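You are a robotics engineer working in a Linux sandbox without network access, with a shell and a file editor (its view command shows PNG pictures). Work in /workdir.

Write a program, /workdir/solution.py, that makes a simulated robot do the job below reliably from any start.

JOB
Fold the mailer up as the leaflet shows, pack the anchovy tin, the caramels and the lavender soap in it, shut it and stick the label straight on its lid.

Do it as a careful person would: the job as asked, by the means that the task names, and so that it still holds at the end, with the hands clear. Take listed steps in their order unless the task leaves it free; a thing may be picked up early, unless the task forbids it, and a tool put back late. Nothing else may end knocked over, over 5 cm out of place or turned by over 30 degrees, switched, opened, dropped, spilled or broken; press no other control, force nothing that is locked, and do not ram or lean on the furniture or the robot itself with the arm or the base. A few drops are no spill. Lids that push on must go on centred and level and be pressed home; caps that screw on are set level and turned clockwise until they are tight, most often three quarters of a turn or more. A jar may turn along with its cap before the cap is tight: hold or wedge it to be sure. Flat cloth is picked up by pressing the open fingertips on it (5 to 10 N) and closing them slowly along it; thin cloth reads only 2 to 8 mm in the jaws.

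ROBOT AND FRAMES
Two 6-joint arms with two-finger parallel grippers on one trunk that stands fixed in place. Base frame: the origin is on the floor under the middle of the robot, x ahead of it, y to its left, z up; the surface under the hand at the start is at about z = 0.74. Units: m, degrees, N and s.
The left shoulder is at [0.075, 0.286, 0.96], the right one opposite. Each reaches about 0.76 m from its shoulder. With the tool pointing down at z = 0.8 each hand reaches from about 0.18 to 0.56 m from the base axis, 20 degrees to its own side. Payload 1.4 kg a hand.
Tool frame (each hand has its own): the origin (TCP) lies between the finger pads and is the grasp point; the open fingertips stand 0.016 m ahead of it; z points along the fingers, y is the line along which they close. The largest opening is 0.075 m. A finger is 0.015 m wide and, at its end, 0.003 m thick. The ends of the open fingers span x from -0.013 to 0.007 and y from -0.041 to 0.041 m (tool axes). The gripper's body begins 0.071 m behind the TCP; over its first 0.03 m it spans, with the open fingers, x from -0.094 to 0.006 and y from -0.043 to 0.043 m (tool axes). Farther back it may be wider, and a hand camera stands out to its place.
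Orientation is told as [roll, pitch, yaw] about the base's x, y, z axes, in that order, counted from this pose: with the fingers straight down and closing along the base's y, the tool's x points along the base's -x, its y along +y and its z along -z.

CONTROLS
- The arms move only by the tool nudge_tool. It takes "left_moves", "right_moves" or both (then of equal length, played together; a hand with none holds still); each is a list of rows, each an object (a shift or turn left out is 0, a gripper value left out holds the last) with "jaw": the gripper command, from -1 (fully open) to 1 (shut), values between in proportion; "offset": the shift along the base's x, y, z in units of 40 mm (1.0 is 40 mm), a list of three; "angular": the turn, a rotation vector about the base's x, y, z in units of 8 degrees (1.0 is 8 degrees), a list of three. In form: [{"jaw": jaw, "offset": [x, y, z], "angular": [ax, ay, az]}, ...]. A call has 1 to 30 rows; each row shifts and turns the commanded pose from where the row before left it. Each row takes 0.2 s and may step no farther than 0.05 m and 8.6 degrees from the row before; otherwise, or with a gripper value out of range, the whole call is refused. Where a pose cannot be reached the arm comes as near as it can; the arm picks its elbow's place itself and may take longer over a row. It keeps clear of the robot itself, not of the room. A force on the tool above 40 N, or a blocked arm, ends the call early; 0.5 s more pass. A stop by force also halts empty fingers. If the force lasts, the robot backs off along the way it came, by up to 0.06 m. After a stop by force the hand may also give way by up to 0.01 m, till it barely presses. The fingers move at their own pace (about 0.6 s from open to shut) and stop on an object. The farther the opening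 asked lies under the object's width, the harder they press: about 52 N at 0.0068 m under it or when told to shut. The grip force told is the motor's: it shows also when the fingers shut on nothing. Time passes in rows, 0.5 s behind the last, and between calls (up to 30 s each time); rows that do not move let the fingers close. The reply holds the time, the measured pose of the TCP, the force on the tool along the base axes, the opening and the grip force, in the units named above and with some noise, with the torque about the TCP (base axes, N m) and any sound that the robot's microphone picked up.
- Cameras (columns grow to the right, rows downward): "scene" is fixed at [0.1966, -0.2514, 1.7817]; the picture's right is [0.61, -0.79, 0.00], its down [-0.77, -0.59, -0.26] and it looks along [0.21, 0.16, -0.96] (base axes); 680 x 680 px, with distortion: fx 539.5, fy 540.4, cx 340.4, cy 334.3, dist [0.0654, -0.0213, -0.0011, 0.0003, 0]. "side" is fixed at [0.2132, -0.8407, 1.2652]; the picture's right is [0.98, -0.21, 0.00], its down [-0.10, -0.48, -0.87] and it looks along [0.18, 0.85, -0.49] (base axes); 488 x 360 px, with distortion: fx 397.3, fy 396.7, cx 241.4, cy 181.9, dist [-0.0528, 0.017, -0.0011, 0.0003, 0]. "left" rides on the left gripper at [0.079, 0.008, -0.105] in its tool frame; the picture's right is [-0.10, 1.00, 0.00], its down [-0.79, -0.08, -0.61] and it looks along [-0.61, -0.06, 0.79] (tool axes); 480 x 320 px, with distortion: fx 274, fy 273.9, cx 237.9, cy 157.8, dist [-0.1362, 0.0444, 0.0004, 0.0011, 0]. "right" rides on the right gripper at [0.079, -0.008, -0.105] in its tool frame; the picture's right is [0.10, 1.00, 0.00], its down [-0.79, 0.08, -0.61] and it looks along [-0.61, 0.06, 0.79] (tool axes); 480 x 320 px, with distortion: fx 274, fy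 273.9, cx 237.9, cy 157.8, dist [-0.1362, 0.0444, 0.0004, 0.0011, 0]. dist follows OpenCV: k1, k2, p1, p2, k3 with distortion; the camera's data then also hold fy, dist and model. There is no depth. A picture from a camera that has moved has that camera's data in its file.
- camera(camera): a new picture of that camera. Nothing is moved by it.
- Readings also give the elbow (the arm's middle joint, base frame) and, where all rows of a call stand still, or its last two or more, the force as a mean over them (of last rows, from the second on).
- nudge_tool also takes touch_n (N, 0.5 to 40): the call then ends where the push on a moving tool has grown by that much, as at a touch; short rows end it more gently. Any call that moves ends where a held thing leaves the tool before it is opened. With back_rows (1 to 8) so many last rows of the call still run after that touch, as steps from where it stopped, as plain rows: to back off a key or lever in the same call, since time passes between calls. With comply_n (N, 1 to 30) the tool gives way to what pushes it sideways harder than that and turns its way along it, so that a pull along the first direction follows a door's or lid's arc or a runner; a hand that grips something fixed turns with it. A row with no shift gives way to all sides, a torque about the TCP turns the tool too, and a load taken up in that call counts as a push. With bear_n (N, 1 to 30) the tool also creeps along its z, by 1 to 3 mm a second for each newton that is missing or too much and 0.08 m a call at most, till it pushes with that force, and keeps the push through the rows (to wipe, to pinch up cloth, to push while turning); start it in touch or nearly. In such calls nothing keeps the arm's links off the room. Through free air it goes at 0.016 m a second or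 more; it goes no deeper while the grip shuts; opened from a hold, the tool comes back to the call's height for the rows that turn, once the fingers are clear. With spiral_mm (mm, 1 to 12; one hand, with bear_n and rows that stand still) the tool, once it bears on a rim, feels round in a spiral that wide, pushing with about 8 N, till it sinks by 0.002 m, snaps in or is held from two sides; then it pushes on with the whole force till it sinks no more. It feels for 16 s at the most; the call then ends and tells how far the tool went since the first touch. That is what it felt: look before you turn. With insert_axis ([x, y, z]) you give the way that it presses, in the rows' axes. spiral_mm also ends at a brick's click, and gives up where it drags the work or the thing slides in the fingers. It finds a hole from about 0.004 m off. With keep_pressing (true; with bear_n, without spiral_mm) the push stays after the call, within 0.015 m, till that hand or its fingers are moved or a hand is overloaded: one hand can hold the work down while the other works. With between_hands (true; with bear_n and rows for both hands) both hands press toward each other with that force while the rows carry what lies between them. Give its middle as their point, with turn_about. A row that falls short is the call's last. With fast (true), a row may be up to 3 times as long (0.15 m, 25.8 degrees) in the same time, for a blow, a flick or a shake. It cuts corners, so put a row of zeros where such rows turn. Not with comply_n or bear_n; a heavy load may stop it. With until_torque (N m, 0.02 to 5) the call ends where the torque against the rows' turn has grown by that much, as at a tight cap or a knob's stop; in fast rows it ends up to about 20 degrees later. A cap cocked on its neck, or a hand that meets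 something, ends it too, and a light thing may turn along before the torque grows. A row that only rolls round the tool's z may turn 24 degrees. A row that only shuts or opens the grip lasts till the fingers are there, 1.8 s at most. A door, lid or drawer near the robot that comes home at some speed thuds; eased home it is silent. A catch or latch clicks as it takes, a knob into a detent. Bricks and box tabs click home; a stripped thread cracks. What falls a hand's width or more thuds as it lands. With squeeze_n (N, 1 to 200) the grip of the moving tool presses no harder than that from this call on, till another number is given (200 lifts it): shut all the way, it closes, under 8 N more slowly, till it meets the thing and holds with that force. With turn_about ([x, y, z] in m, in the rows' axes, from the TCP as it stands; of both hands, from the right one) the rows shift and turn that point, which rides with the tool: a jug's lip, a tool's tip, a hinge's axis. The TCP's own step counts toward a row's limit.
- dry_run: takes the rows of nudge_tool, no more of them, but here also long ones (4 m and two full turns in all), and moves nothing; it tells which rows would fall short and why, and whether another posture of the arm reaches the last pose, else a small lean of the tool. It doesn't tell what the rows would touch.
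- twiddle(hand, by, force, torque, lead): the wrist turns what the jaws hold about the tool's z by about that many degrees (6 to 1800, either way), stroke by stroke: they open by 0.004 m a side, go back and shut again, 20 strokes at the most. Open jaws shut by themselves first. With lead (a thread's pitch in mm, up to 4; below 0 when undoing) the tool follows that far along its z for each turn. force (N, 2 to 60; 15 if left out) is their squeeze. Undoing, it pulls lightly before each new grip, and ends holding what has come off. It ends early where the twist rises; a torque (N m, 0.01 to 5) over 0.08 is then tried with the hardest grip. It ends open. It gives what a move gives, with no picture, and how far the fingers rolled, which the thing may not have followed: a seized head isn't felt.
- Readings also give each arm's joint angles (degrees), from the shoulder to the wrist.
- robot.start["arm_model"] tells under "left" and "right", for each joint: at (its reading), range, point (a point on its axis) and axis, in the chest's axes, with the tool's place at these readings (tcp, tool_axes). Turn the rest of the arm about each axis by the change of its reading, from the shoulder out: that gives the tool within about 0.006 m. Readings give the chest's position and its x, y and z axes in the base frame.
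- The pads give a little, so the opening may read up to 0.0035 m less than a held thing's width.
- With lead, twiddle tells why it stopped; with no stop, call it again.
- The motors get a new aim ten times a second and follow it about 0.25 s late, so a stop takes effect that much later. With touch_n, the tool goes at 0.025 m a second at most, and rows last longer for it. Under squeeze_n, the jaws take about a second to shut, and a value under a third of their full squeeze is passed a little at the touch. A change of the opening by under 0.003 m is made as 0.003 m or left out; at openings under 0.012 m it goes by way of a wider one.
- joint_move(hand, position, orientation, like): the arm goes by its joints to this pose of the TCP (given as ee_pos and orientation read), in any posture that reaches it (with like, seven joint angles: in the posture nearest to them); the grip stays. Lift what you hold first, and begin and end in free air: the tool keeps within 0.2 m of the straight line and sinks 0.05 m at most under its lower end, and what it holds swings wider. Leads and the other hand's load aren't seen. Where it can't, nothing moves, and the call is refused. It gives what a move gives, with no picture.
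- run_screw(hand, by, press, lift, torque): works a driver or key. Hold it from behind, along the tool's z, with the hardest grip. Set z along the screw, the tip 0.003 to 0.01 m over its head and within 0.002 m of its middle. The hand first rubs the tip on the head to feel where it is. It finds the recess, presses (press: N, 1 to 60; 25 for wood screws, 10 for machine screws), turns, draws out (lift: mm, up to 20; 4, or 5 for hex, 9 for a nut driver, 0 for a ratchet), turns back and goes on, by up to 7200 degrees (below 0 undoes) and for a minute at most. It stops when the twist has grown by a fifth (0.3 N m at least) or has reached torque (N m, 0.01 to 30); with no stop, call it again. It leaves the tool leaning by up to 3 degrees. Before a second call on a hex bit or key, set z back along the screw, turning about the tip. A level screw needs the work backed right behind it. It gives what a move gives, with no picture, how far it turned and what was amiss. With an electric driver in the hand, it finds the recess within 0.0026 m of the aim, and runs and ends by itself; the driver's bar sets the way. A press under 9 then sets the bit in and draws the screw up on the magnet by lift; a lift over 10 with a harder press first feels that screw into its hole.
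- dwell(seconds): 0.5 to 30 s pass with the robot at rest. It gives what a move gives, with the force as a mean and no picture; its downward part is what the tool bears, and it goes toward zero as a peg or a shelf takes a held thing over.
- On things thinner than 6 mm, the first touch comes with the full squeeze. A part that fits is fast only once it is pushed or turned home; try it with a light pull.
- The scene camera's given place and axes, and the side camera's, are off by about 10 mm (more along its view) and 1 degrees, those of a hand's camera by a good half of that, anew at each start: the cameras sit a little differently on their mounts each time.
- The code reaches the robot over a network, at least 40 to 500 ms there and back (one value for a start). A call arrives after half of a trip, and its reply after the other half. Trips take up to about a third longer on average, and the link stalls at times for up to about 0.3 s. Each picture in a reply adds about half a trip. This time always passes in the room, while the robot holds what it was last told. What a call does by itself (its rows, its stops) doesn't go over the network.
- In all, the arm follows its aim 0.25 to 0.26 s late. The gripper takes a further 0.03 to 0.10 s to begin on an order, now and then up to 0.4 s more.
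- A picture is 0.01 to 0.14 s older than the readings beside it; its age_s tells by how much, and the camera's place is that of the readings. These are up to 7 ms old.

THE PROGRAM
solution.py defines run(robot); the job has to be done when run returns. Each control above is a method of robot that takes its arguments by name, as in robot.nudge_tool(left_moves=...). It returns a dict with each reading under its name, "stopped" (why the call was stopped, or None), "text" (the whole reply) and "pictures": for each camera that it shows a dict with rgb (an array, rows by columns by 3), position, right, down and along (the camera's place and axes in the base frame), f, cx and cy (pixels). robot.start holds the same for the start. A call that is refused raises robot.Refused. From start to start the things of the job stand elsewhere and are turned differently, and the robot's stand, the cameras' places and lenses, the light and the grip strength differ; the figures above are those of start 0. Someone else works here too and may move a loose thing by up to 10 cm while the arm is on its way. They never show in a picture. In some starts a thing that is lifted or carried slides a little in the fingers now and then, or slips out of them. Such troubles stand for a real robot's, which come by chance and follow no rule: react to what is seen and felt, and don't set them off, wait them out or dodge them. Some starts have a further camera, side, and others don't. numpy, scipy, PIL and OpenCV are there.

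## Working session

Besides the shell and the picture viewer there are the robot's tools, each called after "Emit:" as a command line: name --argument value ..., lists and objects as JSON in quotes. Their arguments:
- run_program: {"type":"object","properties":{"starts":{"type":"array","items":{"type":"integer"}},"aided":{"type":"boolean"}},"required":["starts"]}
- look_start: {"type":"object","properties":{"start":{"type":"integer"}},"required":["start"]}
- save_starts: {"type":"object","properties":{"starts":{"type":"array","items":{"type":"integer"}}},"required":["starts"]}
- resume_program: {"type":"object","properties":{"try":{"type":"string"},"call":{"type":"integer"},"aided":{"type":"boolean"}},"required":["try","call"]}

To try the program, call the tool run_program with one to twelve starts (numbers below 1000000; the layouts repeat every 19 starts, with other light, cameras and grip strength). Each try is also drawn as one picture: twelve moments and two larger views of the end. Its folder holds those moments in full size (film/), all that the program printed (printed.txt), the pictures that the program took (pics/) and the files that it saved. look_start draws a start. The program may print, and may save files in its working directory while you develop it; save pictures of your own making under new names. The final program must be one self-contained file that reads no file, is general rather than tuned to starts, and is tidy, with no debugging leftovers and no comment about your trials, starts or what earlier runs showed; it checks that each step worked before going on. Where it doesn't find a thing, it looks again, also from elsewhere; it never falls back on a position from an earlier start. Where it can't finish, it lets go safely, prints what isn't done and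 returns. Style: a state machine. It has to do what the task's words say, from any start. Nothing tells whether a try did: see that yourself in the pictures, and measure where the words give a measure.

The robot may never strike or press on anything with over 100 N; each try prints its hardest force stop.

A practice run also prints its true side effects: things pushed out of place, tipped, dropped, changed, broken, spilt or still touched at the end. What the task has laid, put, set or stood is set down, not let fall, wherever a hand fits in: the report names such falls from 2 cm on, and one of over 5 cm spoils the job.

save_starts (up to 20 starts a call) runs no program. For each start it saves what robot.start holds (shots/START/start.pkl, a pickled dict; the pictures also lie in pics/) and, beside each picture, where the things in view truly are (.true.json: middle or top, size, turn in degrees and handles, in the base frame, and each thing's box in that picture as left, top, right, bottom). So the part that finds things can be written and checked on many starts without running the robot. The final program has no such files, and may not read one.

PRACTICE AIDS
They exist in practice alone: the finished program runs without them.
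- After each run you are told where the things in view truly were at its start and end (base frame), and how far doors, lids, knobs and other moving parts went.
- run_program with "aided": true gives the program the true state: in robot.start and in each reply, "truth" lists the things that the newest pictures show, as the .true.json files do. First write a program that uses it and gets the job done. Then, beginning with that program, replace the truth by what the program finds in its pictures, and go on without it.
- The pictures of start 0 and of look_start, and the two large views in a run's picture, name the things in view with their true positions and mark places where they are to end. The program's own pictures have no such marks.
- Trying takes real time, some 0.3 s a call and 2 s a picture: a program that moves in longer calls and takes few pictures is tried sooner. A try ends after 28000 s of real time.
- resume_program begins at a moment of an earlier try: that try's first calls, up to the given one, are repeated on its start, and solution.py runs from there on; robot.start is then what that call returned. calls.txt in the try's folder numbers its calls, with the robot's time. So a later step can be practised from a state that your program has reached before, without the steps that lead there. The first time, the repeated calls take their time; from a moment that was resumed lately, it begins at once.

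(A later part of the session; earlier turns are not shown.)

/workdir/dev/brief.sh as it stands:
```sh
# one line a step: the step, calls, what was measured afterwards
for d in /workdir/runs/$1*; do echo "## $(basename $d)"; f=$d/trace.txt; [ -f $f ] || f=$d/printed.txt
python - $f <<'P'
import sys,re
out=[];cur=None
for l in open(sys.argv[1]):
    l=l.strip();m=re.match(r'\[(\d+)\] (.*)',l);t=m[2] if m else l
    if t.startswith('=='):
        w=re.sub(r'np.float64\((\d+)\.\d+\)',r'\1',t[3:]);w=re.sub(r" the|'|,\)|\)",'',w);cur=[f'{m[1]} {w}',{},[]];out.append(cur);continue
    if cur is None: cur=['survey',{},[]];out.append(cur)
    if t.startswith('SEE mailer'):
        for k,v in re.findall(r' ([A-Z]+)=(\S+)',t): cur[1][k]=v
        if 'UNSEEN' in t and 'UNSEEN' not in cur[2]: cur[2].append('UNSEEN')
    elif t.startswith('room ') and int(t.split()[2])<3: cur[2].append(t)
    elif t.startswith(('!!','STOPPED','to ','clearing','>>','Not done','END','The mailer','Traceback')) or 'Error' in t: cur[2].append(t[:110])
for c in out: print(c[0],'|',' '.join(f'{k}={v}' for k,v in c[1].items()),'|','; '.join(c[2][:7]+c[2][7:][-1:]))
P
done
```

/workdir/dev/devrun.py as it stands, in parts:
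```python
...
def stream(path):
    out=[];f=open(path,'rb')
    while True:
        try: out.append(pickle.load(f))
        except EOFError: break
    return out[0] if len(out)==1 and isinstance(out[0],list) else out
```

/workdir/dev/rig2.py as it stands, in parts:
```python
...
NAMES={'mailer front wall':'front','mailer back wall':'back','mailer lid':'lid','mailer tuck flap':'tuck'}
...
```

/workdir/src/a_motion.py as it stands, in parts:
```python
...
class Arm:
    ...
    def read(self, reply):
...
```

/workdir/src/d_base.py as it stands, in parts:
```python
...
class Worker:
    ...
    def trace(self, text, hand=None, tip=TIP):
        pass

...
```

```bash
cd /workdir; for s in 0 1 3 4; do bash dev/brief.sh 077_start$s 2>&1 | awk -v s="## 077_start$s" '/^## /{p=($0==s)} p' | cut -c1-520; done
```

```text
## 077_start0
survey |  | to [380.  90.] 0 in 9; clearing anchovy tin; clearing caramels; !! the caramels has moved ['arrange', 'clear', 'clear_away', 'drag', 'near_good']; to [380.  90.] 0 in 9; clearing caramels
188 crease front and back walls (left | B=-0 F=16 | UNSEEN
268 crease front and back walls (left | F=13 B=33(33) RO=1(0) | END arranging 351 931s 11:46 BW=33 FW=12? | 413 86 742 y-3 t0
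## 077_start1
survey |  | UNSEEN; to [340. 180.] 8 in 7
111 crease front and back walls (right |  | room r 0; STOPPED stopped in row 14 (right hand): the arm was blocked (arm near the robot's body); the commanded pose is; !! stopped in row 14 (right hand): the arm was blocked (arm near the robot's body); the commanded pose is now 
123 crease front and back walls (right |  | room r 0; >> right hand out of reach, approached as far as the arm can: row 14 (row 14: the arm would meet the robot's b; >> right hand out of reach, approached as far as the arm can: row 1 (row 1: the arm would meet the robot's bod; !! an arm fell short of its path ['reach_edge', 'go', 'go', 'follow', 'send']
150 crease front and back walls (right |  | room r -0; >> right hand out of reach, approached as far as the arm can: row 14 (row 14: the arm would meet the robot's b; >> right hand out of reach, approached as far as the arm can: row 1 (row 1: the arm would meet the robot's bod; !! an arm fell short of its path ['reach_edge', 'go', 'go', 'follow', 'send']; END arranging 177 654s 11:42  | 351 181 742 y8 t0
## 077_start3
survey |  | to [360.  90.] 40 in 22; clearing anchovy tin; clearing caramels; !! the left hand can't reach [0.5 0.5 0.9] ['drag', 'let_go', 'go', 'follow', 'plan']; to [360.  90.] 40 in 22
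240 crease front and back walls (right |  | STOPPED stopped in row 4 (right hand): the arm was blocked (hand on something outside); the commanded pose is ; !! stopped in row 4 (right hand): the arm was blocked (hand on something outside); the commanded pose is now t
278 crease front and back walls (right |  | STOPPED stopped in row 4 (right hand): the arm was blocked (hand on something outside); the commanded pose is ; !! stopped in row 4 (right hand): the arm was blocked (hand on something outside); the commanded pose is now t; END arranging 321 1017s 11:48  | 399 86 742 y54 t0
## 077_start4
survey |  | UNSEEN; to [360. 210.] 40 in 23; clearing caramels
205 crease front and back walls (right |  | STOPPED stopped in row 4 (right hand): the arm was blocked (hand on something outside); the commanded pose is ; !! stopped in row 4 (right hand): the arm was blocked (hand on something outside); the commanded pose is now t
238 crease front and back walls (right |  | STOPPED stopped in row 4 (right hand): the arm was blocked (hand on something outside); the commanded pose is ; !! stopped in row 4 (right hand): the arm was blocked (hand on something outside); the commanded pose is now t
271 crease front and back walls (right |  | STOPPED stopped in row 4 (right hand): the arm was blocked (hand on something outside); the commanded pose is ; !! stopped in row 4 (right hand): the arm was blocked (hand on something outside); the commanded pose is now t; END arranging 304 922s 11:46  | 371 208 742 y39 t0
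```

```bash
cd /workdir && cat > dev/b1.sh <<'E'
# b1.sh RUN start.. : brief of single starts, from a step on (env FROM)
r=$1; shift; for s in "$@"; do bash /workdir/dev/brief.sh ${r}_start$s 2>&1 | awk -v s="## ${r}_start$s" '/^## /{p=($0==s)} p' | sed -E "s/stopped in row [0-9]+ //g; s/the commanded pose is[^;]*//g; s/'//g; s/STOPPED [^!]*!!/!!/g; s/out of reach, approached as far as the arm can/short/g" | awk -v f="${FROM:-survey}" 'NR==1||p||index($0,f){print; if(NR>1)p=1}' | cut -c1-${W:-330}; done
E
FROM="raise right side" bash dev/b1.sh 077 2 5 6 7 8 9 11 13
```

```text
## 077_start2
699 raise right side (right | RT=13(4) RI=14(23) RO=41(41) | 
750 roll right side in (right, 3 | RI=108(108) F=87(87) B=85(83) RT=48(71) RFE=84(90) RBE=85(90) RO=88(90) | !! (left hand): the arm was blocked (hand on something outside); 
796 roll right side in (right, 3 | F=83(83) RO=52(52) RT=85(40) RI=103(67) L=0 B=79 LFE=89(85) LW=3 RFE=87(84) RW=-3 | !! an arm fell short of its path [roll_side, lock_side, push, follow, send]; UNSEEN; to [360.  30.] 0 in 4
917 roll right side in (right, 3 | LFE=89(85) RT=6(40) RI=102(67) RO=52(52) RFE=85(84) RW=-1(0) | room l -16; !! the left hand has no room at [0.4 0.1 0.8] [draw_ears, approach, reach, travel, route]; UNSEEN; END arranging 924 2511s 12:12 BW=79? FW=83 LBE=82? LFE=85 LLW=5? RBE=84 RFE=84 RIW=67 ROW=52 RWT=40 | 405 -2 8
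## 077_start5
498 raise right side (right | LFE=87(84) RT=15(1) RI=16(28) RO=38(38) | 
549 roll right side in (right, 3 | RI=80(71) F=87(87) B=83 RT=30(35) RO=52(52) | 
598 roll right side in (right, 3 | F=87(92) RT=20(8) RI=62(72) B=86 RO=40(40) | STOPPED (right hand): the held thing left the tool; ; STOPPED (right hand): the held thing left the tool; 
649 roll right side in (right, 3 | F=87(87) RT=26(8) RI=65(82) RO=48(48) | END arranging 699 2180s 12:07 BW=84? FW=87 LBE=84? LFE=84 LLW=5 RBE=83? RFE=84 RIW=82 ROW=48 RWT=8 | 407 5 741
## 077_start6
556 raise right side (right | RBE=79(79) RT=13(3) RI=14(25) RO=40(40) | 
607 roll right side in (right, 3 | RI=15(24) F=80(90) B=79 LFE=86(92) RT=13(3) RO=37(37) | UNSEEN; !! the mailer has moved [drive, advance, working, roll_side, approach]
636 roll right side in (right, 3 | RI=69(71) F=86(85) RT=39(35) B=83 RO=53(52) | 
686 roll right side in (right, 3 | F=86(92) RO=51 RT=45(40) B=85(84) | STOPPED (right hand): the held thing left the tool; ; STOPPED (right hand): the held thing left the tool; ; END arranging 739 2127s 12:06 BW=84 FW=85 LBE=85? LFE=84 LLW=3? RBE=82 RFE=83 RIW=72 ROW=52 RWT=40 | 443 -15 7
## 077_start7
568 raise right side (right | LFE=89(86) RT=14(2) RI=14(25) RO=39(40) | 
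618 roll right side in (right, 3 | RI=15(25) F=79(90) B=79(78) LFE=88(95) RT=13(2) | UNSEEN; !! the mailer has moved [drive, advance, working, roll_side, approach]
647 roll right side in (right, 3 | RI=90(72) F=85(85) B=86(88) L=-1 RT=77(36) RO=53(52) | !! (right hand): the arm was blocked (hand on something outside); 
697 roll right side in (right, 3 | F=86(92) B=84(83) RT=21(38) RI=91(72) RO=53(52) | !! (right hand): the arm was blocked; ; STOPPED (right hand): the held thing left the tool; ; END arranging 743 2329s 12:10 BW=83 FW=85 LBE=82 LFE=86 LLW=3 RBE=82? RFE=84? RIW=72 ROW=52 RWT=38 | 387 213 7
## 077_start8
709 raise right side (right | RT=13(3) RI=14(24) RO=39(39) | 
760 roll right side in (right, 3 | LFE=85(91) RI=71(57) F=86(86) B=83(83) RT=37(47) RO=48(52) | >> right hand short: row 5 (row 5: the arm would meet the robots bod
809 roll right side in (right, 3 | LI=3(0) F=90(88) RO=90(90) RT=90(82) B=90(88) L=-2 LFE=85(55) RFE=90(90) RBE=90(90) RI=90(98) LBE=66 | STOPPED (right hand): the held thing left the tool; ; STOPPED (right hand): the held thing left the tool; ; >> right hand short: row 5 (row 5: the arm would meet the robots bod; >> heard: clic
863 fold left back ear in (left, back, 158 | LFE=85(55) RT=90(82) RI=90(98) LBE=84 | 
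900 raise left side (left | LFE=84(66) RT=90(82) RI=90(98) LBE=81(80) LI=2(23) LT=2(24) LW=2(2) LO=23(7) | 
950 raise left side (left | LFE=83(74) LO=35(19) RT=90(82) RI=90(98) LT=-0(24) LI=-0(23) | !! (right hand): the force on the tool passed its limit at 49 N (the readings are from after 
983 roll left side in (left, 3 | LI=38(20) RT=90(82) RI=90(98) LT=-2(22) L=-0 LFE=81(55) LO=11(5) | to [380.   0.] 0 in 8
1093 raise left side (left | LFE=67(65) LO=15(12) LT=25(29) LI=25(23) | 
1127 fold left front ear in (left, front, 158 | LT=19(22) LO=7(8) LI=20(17) LFE=65(65) | room l -4; !! the mailer has moved [drive, advance, working, fold_ear, approach]; to [380.   0.] 0 in 4
1195 fold left front ear in (left, front, 158 | LFE=74(71) | END arranging 1232 3222s 12:24 BW=89 FW=88 LBE=79? LFE=71 LIW=16 LOW=7 LWT=22 RBE=90 RFE=90? RIW=92 ROW=90 RWT
## 077_start9
517 raise right side (right | RT=14(5) RI=13(21) RO=39(39) | 
569 roll right side in (right, 3 | RI=90(99) F=90(88) RT=90(80) B=90(88) RFE=90(90) RBE=90(90) RO=90(90) | >> heard: click, click
619 raise left side (left | RT=90(80) RI=90(99) LT=14(4) LI=14(23) LO=41(41) LBE=84(84) | 
671 roll left side in (left, 3 | LI=59(37) RT=90(80) RI=90(99) LT=36(58) LO=52(49) | 
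718 roll left side in (left, 3 | LT=35(58) LO=56 LI=59(39) L=-2(-0) | STOPPED (left hand): the held thing left the tool; 
768 roll left side in (left, 3 | LFE=86(85) RW=7(7) LT=40(53) LI=67 LO=53 | STOPPED (left hand): the held thing left the tool; ; STOPPED (left hand): the held thing left the tool; ; END arranging 818 2329s 12:10 BW=89 FW=88 LBE=86? LFE=85? LIW=52? LOW=50? LWT=53 RBE=90? RFE=90? RIW=88 RLW=5 
## 077_start11
563 raise right side (right | F=82(80) RT=13(7) RI=13(19) RO=38(38) | 
614 roll right side in (right, 3 | RI=60(39) F=87(87) B=84 RT=37(56) RO=52(52) | 
663 roll right side in (right, 3 | F=90(88) RT=90(80) RI=90(99) B=90(88) LFE=57(56) RFE=90(90) RBE=90(90) RO=90(90) | STOPPED (right hand): the held thing left the tool; ; STOPPED (right hand): the held thing left the tool; ; >> heard: click, click; STOPPED (right hand): the held thing left the tool; 
713 fold left front ear in (left, front, 158 | RT=90(80) RI=90(99) LFE=69(73) | 
751 raise left side (left | RT=90(80) RI=90(99) LW=7 LT=9(7) LI=9(11) LFE=71(83) LO=41(40) | 
806 roll left side in (left, 3 | LI=63(36) RT=90(80) RI=90(99) LFE=72(85) LO=52(51) LT=33(58) | 
853 roll left side in (left, 3 | LT=40(56) LI=74 | STOPPED (left hand): the held thing left the tool; ; STOPPED (left hand): the held thing left the tool; ; STOPPED (left hand): the held thing left the tool; 
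904 roll left side in (left, 3 | RW=-2(-1) LT=24(15) LFE=73(85) LO=46(45) LI=64(73) | END arranging 951 2953s 12:20 BW=89 FW=88 LBE=85 LFE=85 LIW=73 LLW=6 LOW=45 LWT=15 RBE=90? RFE=90? RIW=87 ROW=
## 077_start13
774 raise right side (right | B=77(76) RT=14(6) RI=15(23) RO=39(39) | 
825 roll right side in (right, 12 | RI=68(71) F=84(92) RT=38(35) B=83 RO=53(52) | 
876 roll right side in (right, 12 | F=90(88) RT=90(80) B=90(88) L=-3 RFE=90(90) RBE=90(90) RO=90(90) RI=90(100) | room l 2; >> heard: click, click
924 raise left side (left | RT=90(80) RI=90(100) LT=9(4) LI=9(15) LO=45(44) | 
977 roll left side in (left, 3 | LI=66(37) RT=90(80) RI=90(100) LT=30(58) | 
1024 roll left side in (left, 3 | LT=32(57) LI=72(43) LW=5 LO=52 | STOPPED (left hand): the held thing left the tool; ; STOPPED (left hand): the held thing left the tool; 
1075 roll left side in (left, 3 | LT=34 LI=68(62) LO=51 L=-0(1) | !! the mailer cant be seen [run, drive, advance, checking, expect]; END arranging 1147 3316s 12:26 BW=89 FW=88 LBE=86? LFE=85? LIW=62 LLW=5 LOW=50? LWT=37? RBE=90? RFE=90? RIW=87
```

```bash
cd /workdir && cat dev/lg.py; awk '/== roll the right/{p=1} p' runs/077_start9/trace.txt | grep -v "locate\|scan\|snapshot" | sed 's/  */ /g; s/\[ /[/g' | cut -c1-140 | awk '/== raise the left/{s=1} /== roll the left/{s=0;n++} !s && n<2' | head -90
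```

```text
import pickle,sys,glob,numpy as np
sys.path.insert(0,'/workdir/dev')
from rig2 import *
def LOG(run): return stream(glob.glob(f'/workdir/runs/{run}*')[0]+'/log.pkl')
def tr(l,names): 
    T={NAMES[t['name']]:t['now'] for t in l['r'].get('truth',[]) if t['name'] in NAMES}
    return ' '.join(f"{AB[c]}={T[c]:.0f}" for c in T if AB[c] in names)
if __name__=='__main__':
    L=LOG(sys.argv[1]);a,b=map(int,sys.argv[2:4]);h=sys.argv[4];names=sys.argv[5].split(',')
    for l in L:
        r=l['r']
        if a<=l['n']<=b and l['name']!='camera':
            m=[t for t in r.get('truth',[]) if t['name']=='mailer']
            print(l['n'],l['name'][:5],np.array(r[h+'_ee_pos'])*1e3,'op %.1f g%.0f'%(r[h+'_opening']*1e3,r[h+'_grip_force']),'F',np.array(r[h+'_ft_force']).round(),tr(l,names),m and (np.array(m[0]['centre'])*1e3).round(),[x[:90] for x in r['text'].split('\n') if x.startswith(('heard','stopped')) or 'short' in x] or '')
 [569] == roll the right side in ('right', 3)
 [570] room l 12
 [574] SEE mailer 385 -0 y-1.1 err -10 -1 -0.1 RI=13(21) 0.2s
 [577] drawn l [-5.8 100.9 55.9] miss [3.8 0.1 -2.9] felt [0.4 -1.2 -14.2]
 [578] room r 23
 [581] SEE mailer 386 -0 y-1.5 err -11 -0 0.5 F=86(92) RT=12(5) RI=12(21) 0.2s
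 [583] rolled [150, 76, 189, 37] 0.055 r [-9.1 -166.9 57.3] miss [1.1 -2.6 -0.8] felt [-0.5 -0.8 1. ]
 [584] rolled [122, 85, 161, 46] 0.055 r [-9.5 -139.7 67.1] miss [1.5 -1.8 -1.6] felt [-0.1 0.5 0.1]
 [585] rolled [92, 85, 131, 46] 0.055 r [-13.4 -110.2 63.3] miss [5.4 -1.3 2.2] felt [0.5 1.6 -0.8]
 [586] rolled [86, 80, 116, 50] 0.042 r [-12.7 -103.6 62.8] miss [4.7 2.6 2.2] felt [1. 4.1 -3.5]
 [587] rolled [85, 71, 103, 48] 0.0293 r [-13.4 -93.4 60.8] miss [5.4 -0.6 -1.3] felt [1.4 3.6 -5.6]
 [588] rolled [85, 64, 100, 42] 0.0276 r [-12.8 -91.1 56.2] miss [4.8 -1.4 -3.2] felt [2.1 5.5 -9.6]
 [592] room l 33
 [593] wedged r [-12.7 -90.7 56.4] miss [4.7 -1.8 -3.4] felt [1.8 5.3 -10.2]
 [594] swept l [-4.4 -80.6 17.2] miss [-3.6 -6.4 0.4] felt [0.8 -5.8 -4. ]
 [595] swept 6 l [-4.8 -86.6 17.9] miss [-3.2 -0.4 -0.3] felt [0. -6.7 -1.2]
 [595] wedged 6 r [-13.3 -91.4 51.6] miss [5.3 -1.1 1.4] felt [1. 6.5 -9. ]
 [596] swept 10 l [-5. -92.5 20.4] miss [-3. 5.5 -2.8] felt [-0.8 -8.6 1.1]
 [596] wedged 8 r [-13.7 -91.2 51.3] miss [5.7 -1.3 1.7] felt [0.9 8.4 -10.9]
 [597] swept 7 l [-5. -91.6 19.9] miss [-3. 4.6 -2.3] felt [-0.7 -5.8 1. ]
 [597] wedged 14 r [-13.4 -92.4 49.8] miss [5.4 -0.1 3.2] felt [0.7 8.7 -16.4]
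 [598] swept 2 l [-5. -89.9 18.5] miss [-3. 2.9 -0.9] felt [-0.7 -1.1 0.9]
 [598] wedged 6 r [-12.8 -91.8 50.9] miss [4.8 -0.7 2.1] felt [0.7 4.6 -8.7]
 [599] swept 3 l [-5. -90.1 18.3] miss [-3. 3.1 -0.7] felt [-0.8 -1.9 1.3]
 [599] wedged 20 r [-16.4 -93.2 45.8] miss [8.4 0.7 7.2] felt [0.1 7.6 -21.5]
 [600] swept 5 l [-5. -90.7 18.6] miss [-3. 3.7 -1. ] felt [-0.8 -3.8 1.3]
 [600] wedged 6 r [-13.3 -91.3 50.2] miss [5.3 -1.2 2.8] felt [0. 5. -8.6]
 [601] swept 15 l [-4.8 -93.9 20.7] miss [-3.2 6.9 -3.1] felt [-0.9 -13.1 1.7]
 [601] wedged 7 r [-13.9 -90.5 50.6] miss [5.9 -2. 2.4] felt [0. 8.7 -9.5]
 [602] swept 9 l [-5. -92.4 19.4] miss [-3. 5.4 -1.8] felt [-0.9 -7.3 1.7]
 [602] wedged 12 r [-13.4 -91.5 48.9] miss [5.4 -1. 4.1] felt [-0.1 7.6 -13.9]
 [603] swept 2 l [-4.9 -89.9 18. ] miss [-3.1 2.9 -0.4] felt [-0.8 -0.9 1.4]
 [603] wedged 8 r [-12.8 -91.6 49.4] miss [4.8 -0.9 3.6] felt [-0.1 4.1 -10.2]
 [604] >> heard: click, click
 [604] swept 4 l [-5. -90.6 18.2] miss [-3. 3.6 -0.6] felt [-0.9 -2.7 1.6]
 [604] wedged 26 r [-17.1 -93.8 44. ] miss [9.1 1.3 9. ] felt [-0. 9.1 -26.6]
 [605] swept 1 l [-4.8 -89.3 17.5] miss [-3.2 2.3 0.1] felt [-0.8 -0. 1.5]
 [605] wedged 20 r [-15.6 -93.1 45.1] miss [7.6 0.6 7.9] felt [-0. 6.3 -20.7]
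 [606] swept 0 l [-4.4 -88.5 16.9] miss [-3.6 1.5 0.7] felt [-1. 0.9 1.6]
 [606] wedged 6 r [-12.7 -91.7 49.3] miss [4.7 -0.8 3.7] felt [-0.2 2.5 -7.8]
 [611] room l 83
 [614] room r 86
 [619] SEE mailer 388 -1 y-1.6 err -10 -0 0.4 F=90(88) B=90(88) RFE=90(90) RBE=90(90) RO=90(90) RT=90(80) RI=90(99) 0.4s
 [619] SEE mailer 388 -1 y-1.6 err -10 -0 0.4 RT=90(80) RI=90(99) 0.4s
 [619] rooms [22.]
 [671] == roll the left side in ('left', 3)
 [672] room r 11
 [676] SEE mailer 390 1 y-1.7 err -11 1 0.3 LI=14(23) RT=90(80) RI=90(99) 0.2s
 [678] home r [-9.7 -93.3 60.1] miss [5.7 1.3 6.9] felt [-0.6 -0.9 -19.2]
 [679] room l 26
 [682] SEE mailer 390 -0 y-1.7 err -11 -0 0.3 LT=13(4) LI=13(23) 0.2s
 [684] rolled [150, 76, 189, 37] 0.055 l [-8.9 167.2 55.6] miss [0.9 2.3 0.9] felt [-0.3 0.4 0.8]
 [685] rolled [122, 85, 161, 46] 0.055 l [-11.2 140.1 63.9] miss [3.2 1.4 1.6] felt [-0.3 -0.7 -0.3]
 [686] rolled [92, 85, 131, 46] 0.0547 l [-13.7 111.1 63.4] miss [5.7 0.4 2.1] felt [-0. -1.6 -0.7]
 [687] rolled [86, 80, 116, 50] 0.0425 l [-13.4 105.3 63.4] miss [5.4 -4.3 1.6] felt [1.7 -6.1 -5.7]
 [688] rolled [85, 71, 103, 48] 0.0298 l [-13.9 94.9 61.4] miss [5.9 -0.9 -1.9] felt [2.5 -6.1 -7.8]
 [689] rolled [85, 64, 100, 42] 0.0278 l [-13.4 91.6 57. ] miss [5.4 0.9 -4. ] felt [1.7 -4.5 -8.5]
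 [692] room r 12
 [693] wedged l [-13.6 91.4 57.2] miss [5.6 1.1 -4.2] felt [1.6 -4.9 -9.4]
 [694] swept r [-7.6 77.3 20. ] miss [-0.4 9.7 -2.4] felt [1.5 6.9 -4.5]
 [695] swept 6 r [-7.7 78.4 20.6] miss [-0.3 8.6 -3. ] felt [1.4 9.6 -4.1]
 [695] wedged 6 l [-13.6 94. 50.5] miss [5.6 -1.5 2.5] felt [0.9 -6.9 -8.1]
 [696] swept 10 r [-7.6 80.6 21.2] miss [-0.4 6.4 -3.6] felt [1.3 13.1 -3.5]
 [696] wedged 8 l [-13.6 94. 49.9] miss [5.6 -1.5 3.1] felt [0.6 -8.7 -9.8]
 [697] swept 7 r [-7. 79.7 20.5] miss [-1. 7.3 -2.9] felt [1.3 10.3 -3.6]
 [697] wedged 14 l [-13.9 94.8 47.8] miss [5.9 -2.3 5.2] felt [0.5 -9. -15.5]
 [698] swept 2 r [-6.5 78.5 19.9] miss [-1.5 8.5 -2.3] felt [1.2 5.5 -3.6]
 [698] wedged 6 l [-13.2 94.7 49.6] miss [5.2 -2.2 3.4] felt [0.7 -5.5 -8.1]
 [699] swept 3 r [-6.5 78.7 19.8] miss [-1.5 8.3 -2.2] felt [1.1 6.3 -3.3]
 [699] wedged 20 l [-16.4 95. 45.4] miss [8.4 -2.5 7.6] felt [0.4 -8.5 -20.9]
 [700] swept 5 r [-6.8 79.2 20.2] miss [-1.2 7.8 -2.6] felt [1. 8.1 -3. ]
 [700] wedged 6 l [-13.4 94.5 49.2] miss [5.4 -2. 3.8] felt [0.5 -6.5 -8.3]
 [701] swept 15 r [-6. 85. 22.8] miss [-2. 2. -5.2] felt [1. 17.3 -2.3]
 [701] wedged 7 l [-12.6 95.5 49.5] miss [4.6 -3. 3.5] felt [0.6 -11.5 -9.9]
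 [702] swept 9 r [-5.1 83.6 21.8] miss [-2.9 3.4 -4.2] felt [0.9 11.5 -2.3]
 [702] wedged 12 l [-12.7 96.4 48.3] miss [4.7 -3.9 4.7] felt [0.7 -10.8 -14.8]
 [703] swept 2 r [-4.5 81.3 20.6] miss [-3.5 5.7 -3. ] felt [0.8 4.8 -2.3]
 [703] wedged 8 l [-12. 96.8 48.6] miss [4. -4.3 4.4] felt [0.7 -7.2 -11. ]
 [704] swept 4 r [-4.6 81.8 20.8] miss [-3.4 5.2 -3.2] felt [0.9 6.8 -2.4]
 [704] wedged 26 l [-17. 97.4 43.3] miss [9. -4.9 9.7] felt [0.6 -11.8 -27.7]
 [705] swept 0 r [-3.6 80. 20.2] miss [-4.4 7. -2.6] felt [0.7 3. -2.2]
 [705] wedged 6 l [-11.9 96.9 49. ] miss [3.9 -4.4 4. ] felt [0.7 -6. -9.1]
 [711] room l 88
 [713] room r 90
 [718] SEE mailer 400 -2 y0.5 err -11 -0 0.5 LO=52(49) LT=32(58) LI=63(37) 0.3s
 [718] SEE mailer 400 -2 y0.5 err -11 -0 0.5 LT=36(58) LI=59(37) 0.3s
 [718] rooms [22. 22.]
```

```bash
cd /workdir/dev && cat > lk.py <<'E'
"""lk.py RUN_start [nth..]: crease angles through each roll attempt"""
from lg import *
import re
run=sys.argv[1];L={l['n']:l for l in stream(f'/workdir/runs/{run}/log.pkl')};T=open(f'/workdir/runs/{run}/trace.txt').read().split('\n');k=0;on=False;pick=list(map(int,sys.argv[2:]))
for t in T:
    m=re.match(r'\s*\[(\d+)\] (.*)',t)
    if not m: continue
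    n,s=int(m[1]),m[2]
    if s.startswith('=='):
        if on: print()
        on=False
        if 'roll' in s:
            k+=1;on=not pick or k in pick;h=s.split()[3]
            if on: print(run,n,h,end=': ')
    if not on: continue
    if s.startswith(('rolled','swept','wedged','home','pressed','tucked','at ')) and n in L and (not s.startswith('wedged') or s.split()[1] in 'lr'):
        A={NAMES[t['name']]:t['now'] for t in L[n]['r'].get('truth',[]) if t['name'] in NAMES};f=lambda c:'%.0f'%A[h+' '+c] if h+' '+c in A else '?'
        print(s.split()[0][0]+(s.split()[1] if s.startswith('swept') and s.split()[1] not in 'lr' else '')+':'+'/'.join(f(c) for c in('outer','top','inner')),end=' ')
    if 'click' in s: print('CLICK',end=' ')
    if 'STOPPED' in s: print('STOP',end=' ')
print()
E
for s in 2 5 6 7 8 9 11 13; do python lk.py 077_start$s; done 2>&1 | grep -v '^$' | cut -c1-330
```

```text
077_start2 750 right: r:52/4/23 r:72/4/23 r:90/9/30 r:90/17/38 r:90/39/40 r:90/46/41 w:90/47/40 s:89/68/101 s6:90/67/108 s10:90/66/113 s7:90/66/114 s2:90/67/113 s3:90/70/110 s5:90/71/109 STOP 
077_start2 796 right: r:84/46/71 r:84/46/70 r:83/45/70 r:83/45/70 r:83/46/81 r:83/42/88 w:83/42/88 STOP s:90/64/116 s6:90/64/116 s10:90/64/116 STOP s7:89/60/105 s2:89/60/106 s3:89/60/108 s5:89/60/106 s15:89/58/108 s9:89/58/107 s2:89/59/106 s4:89/60/108 
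077_start2 917 right: 
077_start5 549 right: r:52/1/28 r:72/2/28 r:90/6/35 r:90/15/48 r:90/31/52 r:90/35/53 w:90/35/53 s:89/54/105 s6:89/54/110 s10:90/55/114 s7:90/56/117 s2:90/56/120 s3:90/57/120 s5:90/58/120 s15:90/60/120 s9:90/60/119 s2:90/61/119 s4:90/62/117 s0:90/64/116 
077_start5 598 right: r:51/35/71 r:51/35/71 r:57/35/71 r:70/35/71 STOP r:78/9/108 r:80/-5/121 w:80/4/114 STOP s:82/-2/124 s6:82/-1/124 s10:82/-2/124 s7:82/-2/124 s2:82/-2/124 s3:82/-2/124 s5:82/-2/124 s15:82/-2/124 s9:82/-2/124 s2:82/-2/124 s4:82/-2/124 s0:82/-2/124 
077_start5 649 right: r:40/8/72 r:53/8/74 r:67/12/81 r:74/13/87 r:82/12/110 r:84/-1/122 w:84/4/120 s:89/11/134 s6:89/11/134 s10:89/10/134 s7:89/10/135 s2:89/10/135 s3:89/11/134 s5:89/11/134 s15:89/10/135 s9:89/9/136 s2:89/9/136 s4:89/9/136 s0:89/9/136 
077_start6 607 right: 
077_start6 636 right: r:51/3/25 r:71/4/25 r:90/5/26 r:90/13/39 r:90/25/47 r:90/30/48 w:90/31/48 s:89/50/106 s6:89/48/112 s10:90/49/113 s7:90/52/114 s2:90/53/114 s3:90/54/113 s5:90/56/116 s15:90/58/121 s9:90/60/120 s2:90/60/119 s4:90/62/118 s0:90/63/114 
077_start6 686 right: r:49/35/71 r:49/35/71 r:46/35/71 r:78/35/71 STOP r:77/22/91 r:79/8/106 STOP w:74/22/92 s:91/7/108 s6:91/8/110 s10:90/47/123 s7:90/56/116 s2:90/58/119 s3:90/70/109 s5:90/70/109 s15:90/69/109 s9:90/69/109 s2:90/69/109 s4:90/70/109 s0:90/69/109 
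077_start7 618 right: 
077_start7 647 right: r:53/2/25 r:73/2/25 r:90/6/30 r:90/12/41 r:90/28/50 r:90/29/53 w:90/29/52 s:90/39/129 s6:90/45/126 s10:90/50/124 s7:90/56/122 s2:90/58/120 s3:90/60/119 s5:90/61/119 s15:90/61/119 s9:90/61/119 s2:90/61/119 STOP 
077_start7 697 right: r:50/36/72 r:50/36/72 r:70/36/72 r:84/35/72 r:90/31/72 r:90/31/72 w:84/44/82 s:90/59/120 s6:90/61/119 s10:90/61/119 s7:90/61/118 s2:90/62/118 STOP STOP 
077_start8 760 right: r:51/4/24 r:72/4/24 r:90/7/28 r:90/15/38 r:90/27/44 r:90/35/44 w:90/36/43 s:89/83/84 s6:89/83/84 s10:89/82/85 s7:89/82/86 s2:89/82/86 s3:89/82/86 s5:89/82/86 s15:89/76/95 s9:89/75/97 s2:89/75/97 s4:89/75/97 s0:89/75/97 
077_start8 809 right: r:51/47/57 r:51/47/57 r:58/47/57 r:70/47/57 r:77/39/76 r:80/23/95 w:79/38/81 STOP s:89/74/98 s6:89/74/98 s10:89/72/102 s7:90/71/103 s2:90/71/103 s3:90/71/103 s5:90/71/103 s15:90/70/110 s9:90/70/110 s2:90/73/107 STOP CLICK s4:90/82/98 s1:90/82/98 s0:90/82/98 
077_start8 983 left: h:?/?/? r:18/24/23 r:19/27/23 r:20/29/23 r:19/33/23 r:3/38/23 r:5/33/22 w:15/24/21 s:19/26/22 s6:20/26/22 s10:12/22/21 s7:12/22/21 s2:12/22/21 s3:12/22/21 s5:12/22/21 s15:12/22/21 s9:12/22/21 s2:12/22/21 s4:12/22/21 s0:12/22/21 
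077_start9 569 right: r:52/5/21 r:71/6/22 r:90/10/26 r:90/20/34 r:90/41/36 r:90/56/36 w:90/56/36 s:89/68/102 s6:90/67/108 s10:90/67/113 s7:90/67/113 s2:90/68/112 s3:90/72/108 s5:90/74/107 s15:90/74/106 s9:90/74/106 s2:90/74/106 CLICK s4:90/80/100 s1:90/80/100 s0:90/80/100 
077_start9 671 left: h:?/?/23 r:52/4/23 r:72/5/23 r:90/10/29 r:90/17/36 r:90/40/39 r:90/57/39 w:90/57/39 s:89/98/63 s6:89/98/63 s10:89/98/63 s7:89/98/64 s2:89/98/64 s3:89/98/64 s5:89/98/64 s15:89/97/64 s9:89/97/64 s2:89/97/65 s4:89/97/64 s0:89/97/64 
077_start9 718 left: h:?/58/? r:49/58/37 r:49/58/37 r:59/60/37 r:72/59/37 r:82/74/45 r:84/68/59 w:84/69/58 STOP s:89/93/69 s6:89/93/69 s10:89/92/71 s7:89/92/72 s2:89/92/72 s3:89/94/69 s5:89/94/69 s15:89/93/70 s9:89/92/70 s2:89/94/69 s4:89/94/69 s0:89/94/69 
077_start9 768 left: h:?/?/? r:50/57/39 r:50/57/39 r:58/58/39 r:70/61/40 STOP r:79/56/66 r:83/43/87 w:83/45/85 STOP s:89/82/86 s6:89/82/86 s10:89/80/88 s7:89/78/87 s2:89/78/86 s3:89/78/86 s5:89/78/86 s15:89/78/86 s9:89/78/86 s2:89/79/86 s4:89/79/86 s0:89/80/85 
077_start11 614 right: r:52/8/19 r:71/8/20 r:90/11/23 r:90/22/33 r:90/46/35 r:90/56/35 w:90/56/33 s:89/95/67 s6:89/95/67 s10:89/95/67 s7:89/95/68 s2:89/95/68 s3:89/95/68 s5:89/95/67 s15:89/95/68 s9:89/94/68 s2:89/94/68 s4:89/94/68 s0:89/94/68 
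077_start11 663 right: r:51/56/39 r:51/56/39 r:59/56/39 r:71/57/39 r:79/64/47 STOP r:84/39/90 w:79/38/84 STOP s:90/58/120 s6:90/60/119 s10:90/61/119 s7:90/65/115 s2:90/67/113 CLICK s3:90/81/99 s1:90/81/99 s0:90/81/99 STOP 
077_start11 806 left: h:?/?/12 r:52/8/12 r:72/9/12 r:90/13/15 r:90/24/21 r:90/52/22 r:90/66/22 w:90/67/20 s:89/98/63 s6:89/98/63 s10:89/98/63 s7:89/98/63 s2:89/98/63 s3:89/98/63 s5:89/98/63 s15:89/98/63 s9:89/98/64 s2:89/97/64 s4:89/98/64 s0:89/98/64 
077_start11 853 left: h:?/?/? r:51/58/36 r:51/58/36 r:59/58/36 r:69/58/36 r:80/74/41 STOP r:84/53/78 w:80/52/71 STOP s:89/80/88 s6:89/80/88 s10:89/80/89 s7:89/79/90 s2:89/79/90 s3:89/79/90 s5:89/79/90 s15:89/72/101 STOP s9:89/72/101 s2:89/72/101 s4:89/77/93 s0:89/77/87 
077_start11 904 left: h:?/?/? r:50/56/57 r:50/56/57 r:67/56/57 r:83/56/57 r:79/49/73 r:78/-14/130 w:77/6/114 s:77/6/114 s6:77/6/114 s10:77/5/114 s7:77/5/115 s2:78/5/115 s3:78/5/115 s5:78/4/116 s15:79/-0/120 s9:79/-0/120 s2:79/-0/120 s4:79/0/120 s0:79/0/120 
077_start13 825 right: r:51/6/23 r:70/6/23 r:90/9/26 r:90/17/34 r:90/38/38 r:90/52/39 w:90/52/38 s:89/51/105 s6:89/50/110 s10:90/50/113 s7:90/53/113 s2:90/55/113 s3:90/57/112 s5:90/59/112 s15:90/60/120 s9:90/60/119 s2:90/61/119 s4:90/63/117 s0:90/64/115 
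077_start13 876 right: r:51/35/70 r:51/35/70 r:56/35/70 r:68/35/70 r:77/30/85 r:78/18/99 w:79/27/91 s:90/53/122 s6:90/55/121 s10:90/59/120 s7:90/61/119 s2:90/61/118 s3:90/78/102 CLICK s5:90/80/100 s1:90/80/100 s0:90/80/100 
077_start13 977 left: h:?/?/15 r:53/4/15 r:74/4/15 r:90/11/22 r:90/19/28 r:90/43/28 r:90/54/28 w:90/55/26 s:89/98/63 s6:89/98/63 s10:89/98/63 s7:89/98/64 s2:89/98/64 s3:89/98/64 s5:89/98/64 s15:89/97/64 s9:89/97/64 s2:89/97/64 s4:89/97/64 s0:89/97/64 
077_start13 1024 left: h:?/?/? r:46/58/37 r:46/58/37 r:46/58/37 r:78/58/36 r:80/73/43 r:81/63/59 w:81/68/53 STOP s:89/87/78 s6:89/87/78 s10:89/85/81 s7:89/85/81 STOP s2:89/88/76 s3:89/88/76 s5:89/88/76 s15:89/88/77 s9:89/88/76 s2:89/88/76 s4:89/88/76 s0:89/88/76 
077_start13 1075 left: h:?/?/? r:50/57/43 r:50/57/43 r:57/57/43 r:69/58/43 r:76/59/59 r:77/53/67 w:77/59/60 STOP s:90/66/110 s6:90/66/110 s10:90/67/110 s7:90/67/107 s2:90/68/107 s3:90/69/104 s5:89/68/103 s15:89/65/104 s9:89/65/103 s2:89/66/103 s4:89/66/103 s0:89/65/102 
```

```bash
cd /workdir; ls -a . | head -30; ls old* bak* 2>/dev/null; git log --oneline 2>/dev/null | head -3; awk '/== roll the right/{p=1} p' runs/076_start9/trace.txt | grep -v "locate\|scan\|snapshot\|SEE\|room" | sed 's/  */ /g; s/\[ /[/g' | cut -c1-130 | head -24; cd dev; for s in 9 5 0 2; do sed "s/s.startswith(('rolled','swept','wedged','home','pressed','tucked','at '))/not s.startswith(('SEE','locate','scan','room','==','>>','STOP','search'))/" lk.py > lk_old.py; python lk_old.py 076_start$s; done 2>&1 | grep -v '^$' | cut -c1-400
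```

```text
.
..
dev
old
pics
runs
shots
solution.py
src
src_v1
start0
old:
d_fold.py
e_pack.py
f_lid.py
 [635] == roll the right side in ('right', 3, np.float64(1.0))
 [643] drawn l [-2.1 100.7 52.6] miss [0.1 0.3 0.4] felt [-0.4 0.5 -11.6]
 [647] search mailer 0.63
 [649] rolled [150, 76, 189, 37] 0.055 r [-7.4 -169.6 57. ] miss [-0.6 0.1 -0.5] felt [0.7 1.9 -1.2]
 [650] rolled [122, 85, 161, 46] 0.055 r [-7.9 -139.3 65.9] miss [-0.1 -2.2 -0.4] felt [-0.6 0.1 0.1]
 [651] rolled [92, 85, 131, 46] 0.055 r [-11.9 -109.9 64.5] miss [3.9 -1.6 1. ] felt [0. 1.4 -1.1]
 [652] rolled [86, 80, 116, 50] 0.0427 r [-10.7 -103.2 64. ] miss [2.7 2.2 1. ] felt [1.5 5.3 -5.2]
 [653] rolled [84, 73, 102, 55] 0.0257 r [-10.3 -92.8 62.7] miss [2.3 -0.2 1.3] felt [0.8 3.4 -5.6]
 [654] rolled [84, 64, 100, 53] 0.0197 r [-9.4 -92. 59.6] miss [1.4 -0. -1.1] felt [0.9 4.1 -8.7]
 [655] rolled [83, 54, 100, 48] 0.017 r [-8.6 -90.9 55.3] miss [0.6 -0.6 -4.3] felt [1.6 3.7 -9.1]
 [656] rolled [78, 41, 100, 38] 0.0206 r [-5.5 -88.6 45.2] miss [-2.5 -0.4 -5.7] felt [0.9 1.9 -6.5]
 [657] rolled [72, 26, 101, 26] 0.0274 r [-2.8 -85.9 32.6] miss [-5.2 -0.6 -6.6] felt [0.6 0.8 -5.6]
 [658] rolled [68, 14, 101, 14] 0.0343 r [-0.1 -82.8 21.2] miss [-7.9 -1.7 -7.2] felt [0.4 0.8 -5.2]
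 [659] pinched 0.0084 r [-0.2 -93.2 20.3] miss [-7.8 -1.8 -7.3] felt [0.7 1. -5.3]
 [663] slid 6 0.0089 r [-7.3 -93.4 31.9] miss [-0.7 -1.6 -1.9] felt [1.1 0.4 -8.3]
 [664] slid 10 0.0089 r [-7.7 -93.7 31.2] miss [-0.3 -1.3 -5.9] felt [1.9 0.8 -14.7]
 [665] slid 14 0.0089 r [-8.1 -94.5 30.2] miss [0.1 -0.5 -9.6] felt [2.4 1. -20.6]
 [666] slid 17 0.0091 r [-11.2 -96.9 24.7] miss [3.2 1.9 -8.7] felt [2.7 1.2 -23.9]
 [667] >> heard: click, click
 [678] home r [-7.3 -93.5 61.6] miss [3.3 1.5 5.4] felt [-0.5 -0.6 -16.9]
 [691] == raise the left side ('left',)
 [705] down l [-19.7 238.1 0.7] miss [5.7 -3.1 -0.7] felt [0.7 -0.4 -4. ]
 [707] edge l [-19.4 224.3 1.1] miss [5.4 2.7 -0.4] felt [1.5 -8.4 -5.8]
 [709] swing 2 force 0.5 l [-19.1 224.1 4.1] miss [5.1 2.8 3.8] felt [0.5 -8.4 0.7]
076_start9 635 right: d:?/?/21 r:51/5/21 r:72/5/21 r:90/10/26 r:90/18/35 r:90/46/38 r:90/75/35 r:90/99/35 r:90/100/50 r:90/99/52 r:90/99/52 p:90/73/107 s:90/76/104 s:90/76/104 s:90/76/104 s:90/80/100 CLICK h:90/94/87 
076_start9 743 left: h:?/?/24 r:52/1/24 r:72/2/26 r:90/5/32 r:90/12/42 r:90/33/49 r:90/58/52 STOP r:90/99/47 r:90/99/53 r:90/99/54 r:90/99/57 p:90/72/108 s:90/79/101 s:90/79/101 s:90/80/101 CLICK s:90/80/100 h:90/93/87 
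076_start5 560 right: d:?/?/28 r:53/1/28 r:72/2/28 r:90/5/34 r:90/13/47 r:90/32/54 STOP r:90/48/75 r:90/60/76 r:90/65/88 r:89/63/91 r:89/62/94 p:90/62/118 STOP s:90/60/119 s:90/60/119 s:90/60/119 s:90/60/119 s:90/59/120 s:90/60/120 s:90/60/120 s:90/60/119 
076_start5 616 right: d:?/34/? r:51/34/72 r:51/34/72 r:58/34/72 r:72/34/72 r:80/33/87 STOP r:88/24/119 r:90/28/126 r:89/31/124 r:89/32/122 r:89/32/123 p:90/57/123 STOP s:90/58/121 s:90/59/120 s:90/60/120 s:90/60/119 s:90/58/121 s:90/59/121 s:90/59/120 s:90/60/120 
076_start5 673 right: d:?/32/? r:51/32/75 r:51/32/75 r:58/32/75 r:72/32/75 r:79/26/93 STOP r:87/20/121 r:90/24/133 r:90/25/132 r:90/25/129 r:90/26/129 p:90/57/123 STOP s:90/58/121 s:90/59/120 s:90/60/120 s:90/60/119 s:90/58/121 s:90/59/121 s:90/59/120 s:90/60/120 
076_start0 674 right: d:?/?/24 r:52/1/24 r:72/1/24 r:90/4/28 r:90/11/39 r:90/28/47 STOP r:90/51/44 STOP r:90/89/43 r:90/92/50 r:90/92/57 r:90/92/60 p:90/69/111 s:90/70/110 s:90/70/110 s:90/70/110 s:90/71/110 s:90/71/110 s:90/71/109 s:90/71/109 
076_start0 780 left: h:?/?/22 r:51/5/22 r:70/5/23 r:90/8/26 r:90/16/36 r:90/33/42 r:90/59/44 r:90/91/40 r:90/99/48 r:90/99/52 r:90/98/56 p:90/71/109 s:90/78/102 s:90/79/102 s:90/79/102 s:90/79/101 s:90/79/101 s:90/79/101 s:90/80/101 s:90/80/100 
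076_start2 707 right: d:?/?/21 r:51/6/21 r:72/6/21 r:90/8/25 r:90/17/36 r:90/38/40 STOP r:90/60/37 r:91/65/50 r:90/65/84 r:90/63/91 r:90/62/93 p:90/63/116 s:90/60/119 s:90/61/119 STOP s:90/61/119 s:90/61/119 s:90/59/121 s:90/59/120 s:90/60/120 s:90/60/119 
076_start2 763 right: d:?/35/? r:50/35/72 r:50/35/72 r:60/35/72 r:72/35/72 r:79/34/84 STOP r:87/27/111 r:89/42/114 r:89/44/113 r:89/44/112 r:89/44/111 p:90/57/122 STOP STOP s:90/59/121 s:90/60/120 s:90/60/119 s:90/61/119 s:90/59/121 s:90/59/120 s:90/60/120 s:90/60/120 
076_start2 821 right: d:?/32/? r:51/32/73 r:51/32/73 r:58/32/72 r:69/32/72 r:77/29/90 r:87/1/119 STOP r:90/30/129 r:90/33/125 r:89/35/119 r:89/35/120 p:90/57/122 STOP s:90/58/121 s:90/60/120 s:90/60/119 s:90/59/121 s:90/59/120 s:90/60/120 s:90/60/119 
```

```bash
cd /workdir/dev; cat clr.py; cat opt.py; ls -t *.py | head -12 | tr '\n' ' '; head -c 1500 t42.py; grep -n "click\|== roll\|home\|== pack\|== raise the left" ../runs/076_start0/trace.txt | cut -c1-120 | head -14
```

```text
"""Clearance of a rehearsed step: arms (without the fingers' ends) against panels, and arm against arm."""
from dry2 import *
class Rec(Rehearsal):
    def __init__(s,w): super().__init__(w);s.rec=[]
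    def follow(s,paths,jaws=None,rest=0,pushes=None,**k):
        super().follow(paths,jaws,rest,pushes)
        s.rec.append(({h:(s[h].goal,s[h].opening) for h in s.stops},s.worker.panels(),dict(s.worker.angles)))
def clear(w,angles,moves,way,station=on_table(.38,0,0),cls=None,skip=-0.02,verbose=True):
    w.angles={**dict.fromkeys(CREASES,0.0),**angles};u=(cls or Understudy)(w);u.hands=Rec(u);getattr(u,moves)(*way)
    sh=station@inverse(HOME);out={}
    def put(k,v,i):
        if k not in out or v<out[k][0]: out[k]=(v,i)
    for i,(st,panels,ang) in enumerate(u.hands.rec):
        B={}
        for h,(T,o) in st.items():
            q=w.hands[h].posture(sh@T);B[h]=b=balls_at(w.hands[h],q,o);put(h[0]+' slack',w.hands[h].slack(q),i);put(h[0]+' robot',(off_robot(r.arm,b)-RADII).min(),i)
            m=~((BALLS[:,5]!=0)&(BALLS[:,3]>skip))
            for n,P in panels.items():
                if abs(P[2,2]-1)+abs(P[2,3])>0.003: put(h[0]+' '+n,(Slab(station@P,PANELS[n][3],CARD).distance(b[m])-RADII[m]).min(),i)
        if len(B)==2: put('arms',between(B['left'],RADII,B['right'],RADII),i)
    if verbose: print(moves,way,' '.join(f"{k}:{v*1e3:.0f}@{i}" for k,(v,i) in sorted(out.items(),key=lambda t:t[1][0]) if v<0.016),'/',len(u.hands.rec))
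    return out
if __name__=='__main__':
    w=layout(5)
    clear(w,{'front':41,'back':33},'overfold_back',('left',100))
    clear(w,{'front':41,'back':53},'overfold_back',('left',150))
    clear(w,{'front':41,'back':53},'overfold_front',('right',150))
    clear(w,{'front':41,'back':88,'left wing':15},'overfold_front',('right',150))
    A={'front':86,'back':86,'left wing':15}
    for h,e in (("right", "front"), ("left", "front"), ("right", "back"), ("left", "back")):
        clear(w,A,'fold_ear',(h,e,142));A[f'{h} {e} ear']=85
    clear(w,A,'raise_side',('right',));clear(w,A,'raise_side',('left',))
    A.update({'right outer':50,'right top':10,'right inner':10});clear(w,A,'roll_side',('right',))
    A.update({'left outer':50,'left top':10,'left inner':10});clear(w,A,'roll_side',('left',))
from check import *
W=dict(room=1.5,robot=1.0,table=2.0,card=1.5,hands=1.0)
def worst(frames_):
    return min((v*W[n.split()[-1]],f'{n} {v:.0f} {w}@{k}') for k,f in enumerate(frames_) for n,(v,w) in f.items())
def search(title,fn,x0,steps,lo,hi,cap=40,cost=lambda x:0,n=160,seed=0):
    """fn(x) -> list of clear() results."""
    rng=np.random.default_rng(seed);x=np.array(x0,float);steps=np.array(steps,float)
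    sc=lambda x:min(cap,worst(fn(x))[0])-cost(x);b=sc(x)
    for i in range(n):
        y=np.clip(x+steps*rng.integers(-2,3,len(x))*(rng.random(len(x))<0.4),lo,hi)
        if (y==x).all(): continue
        s=sc(y)
        if s>b: x,b=y,s
    report(f'{title} {x.tolist()} score {b:.0f}',fn(x));return x
lk_old.py lk.py dry2.py clr.py reg.py t62.py t61.py t60.py t52.py rig2.py t51.py t50.py from lg import *
from scipy.spatial.transform import Rotation as Ro
for run in ('075_start5','075_start2'):
    L=LOG(run);cmd={};res=[]
    for l in L:
        r=l['r']
        if 'left_ee_pos' not in r: continue
        M={h:frame(r[h+'_ee_pos'],Ro.from_euler('xyz',r[h+'_orientation'],degrees=True).as_matrix()@DOWN) for h in HANDS}
        if l['name']=='joint_move': cmd[l['kw']['hand']]=frame(l['kw']['position'],Ro.from_euler('xyz',l['kw']['orientation'],degrees=True).as_matrix()@DOWN)
        if l['name']=='nudge_tool':
            for h in HANDS:
                rows=l['kw'].get(h+'_moves',[])
                if h in cmd and rows:
                    for row in rows: cmd[h]=moved(cmd[h],np.r_[np.array(row['offset'])*0.04,np.radians(row['angular'])*8])
                    g=gap(cmd[h],M[h]);res.append((round(length(g[:3])*1e3),round(np.degrees(length(g[3:]))),l['n'],h[0],len(rows),'STOP' if r['stopped'] else ''))
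        if r['stopped']: cmd=dict(M)
    print(run,'pos',sorted(res)[::-1][:14]);print('ang',sorted(res,key=lambda t:-t[1])[:14]);print([x for x in res if x[-1]])
    print([l['r']['text'][:330] for l in L if l['r'].get('stopped')][:1])
495:  [674] == roll the right side in ('right', 3, np.float64(1.0))
535:  [729] == raise the left side ('left',)
569:  [780] == roll the left side in ('left', 12, np.float64(1.0))
573:  [787] home r [ -5.6 -85.5  59.9] miss [ 1.6 -6.5  7.1] felt [ -1.5  -4.3 -18.4]
606:  [832] == pack the anchovy tin ('anchovy tin',)
631:  [871] == pack the caramels ('caramels',)
664:  [900] == pack the caramels ('caramels',)
691:  [915] == pack the caramels ('caramels',)
```

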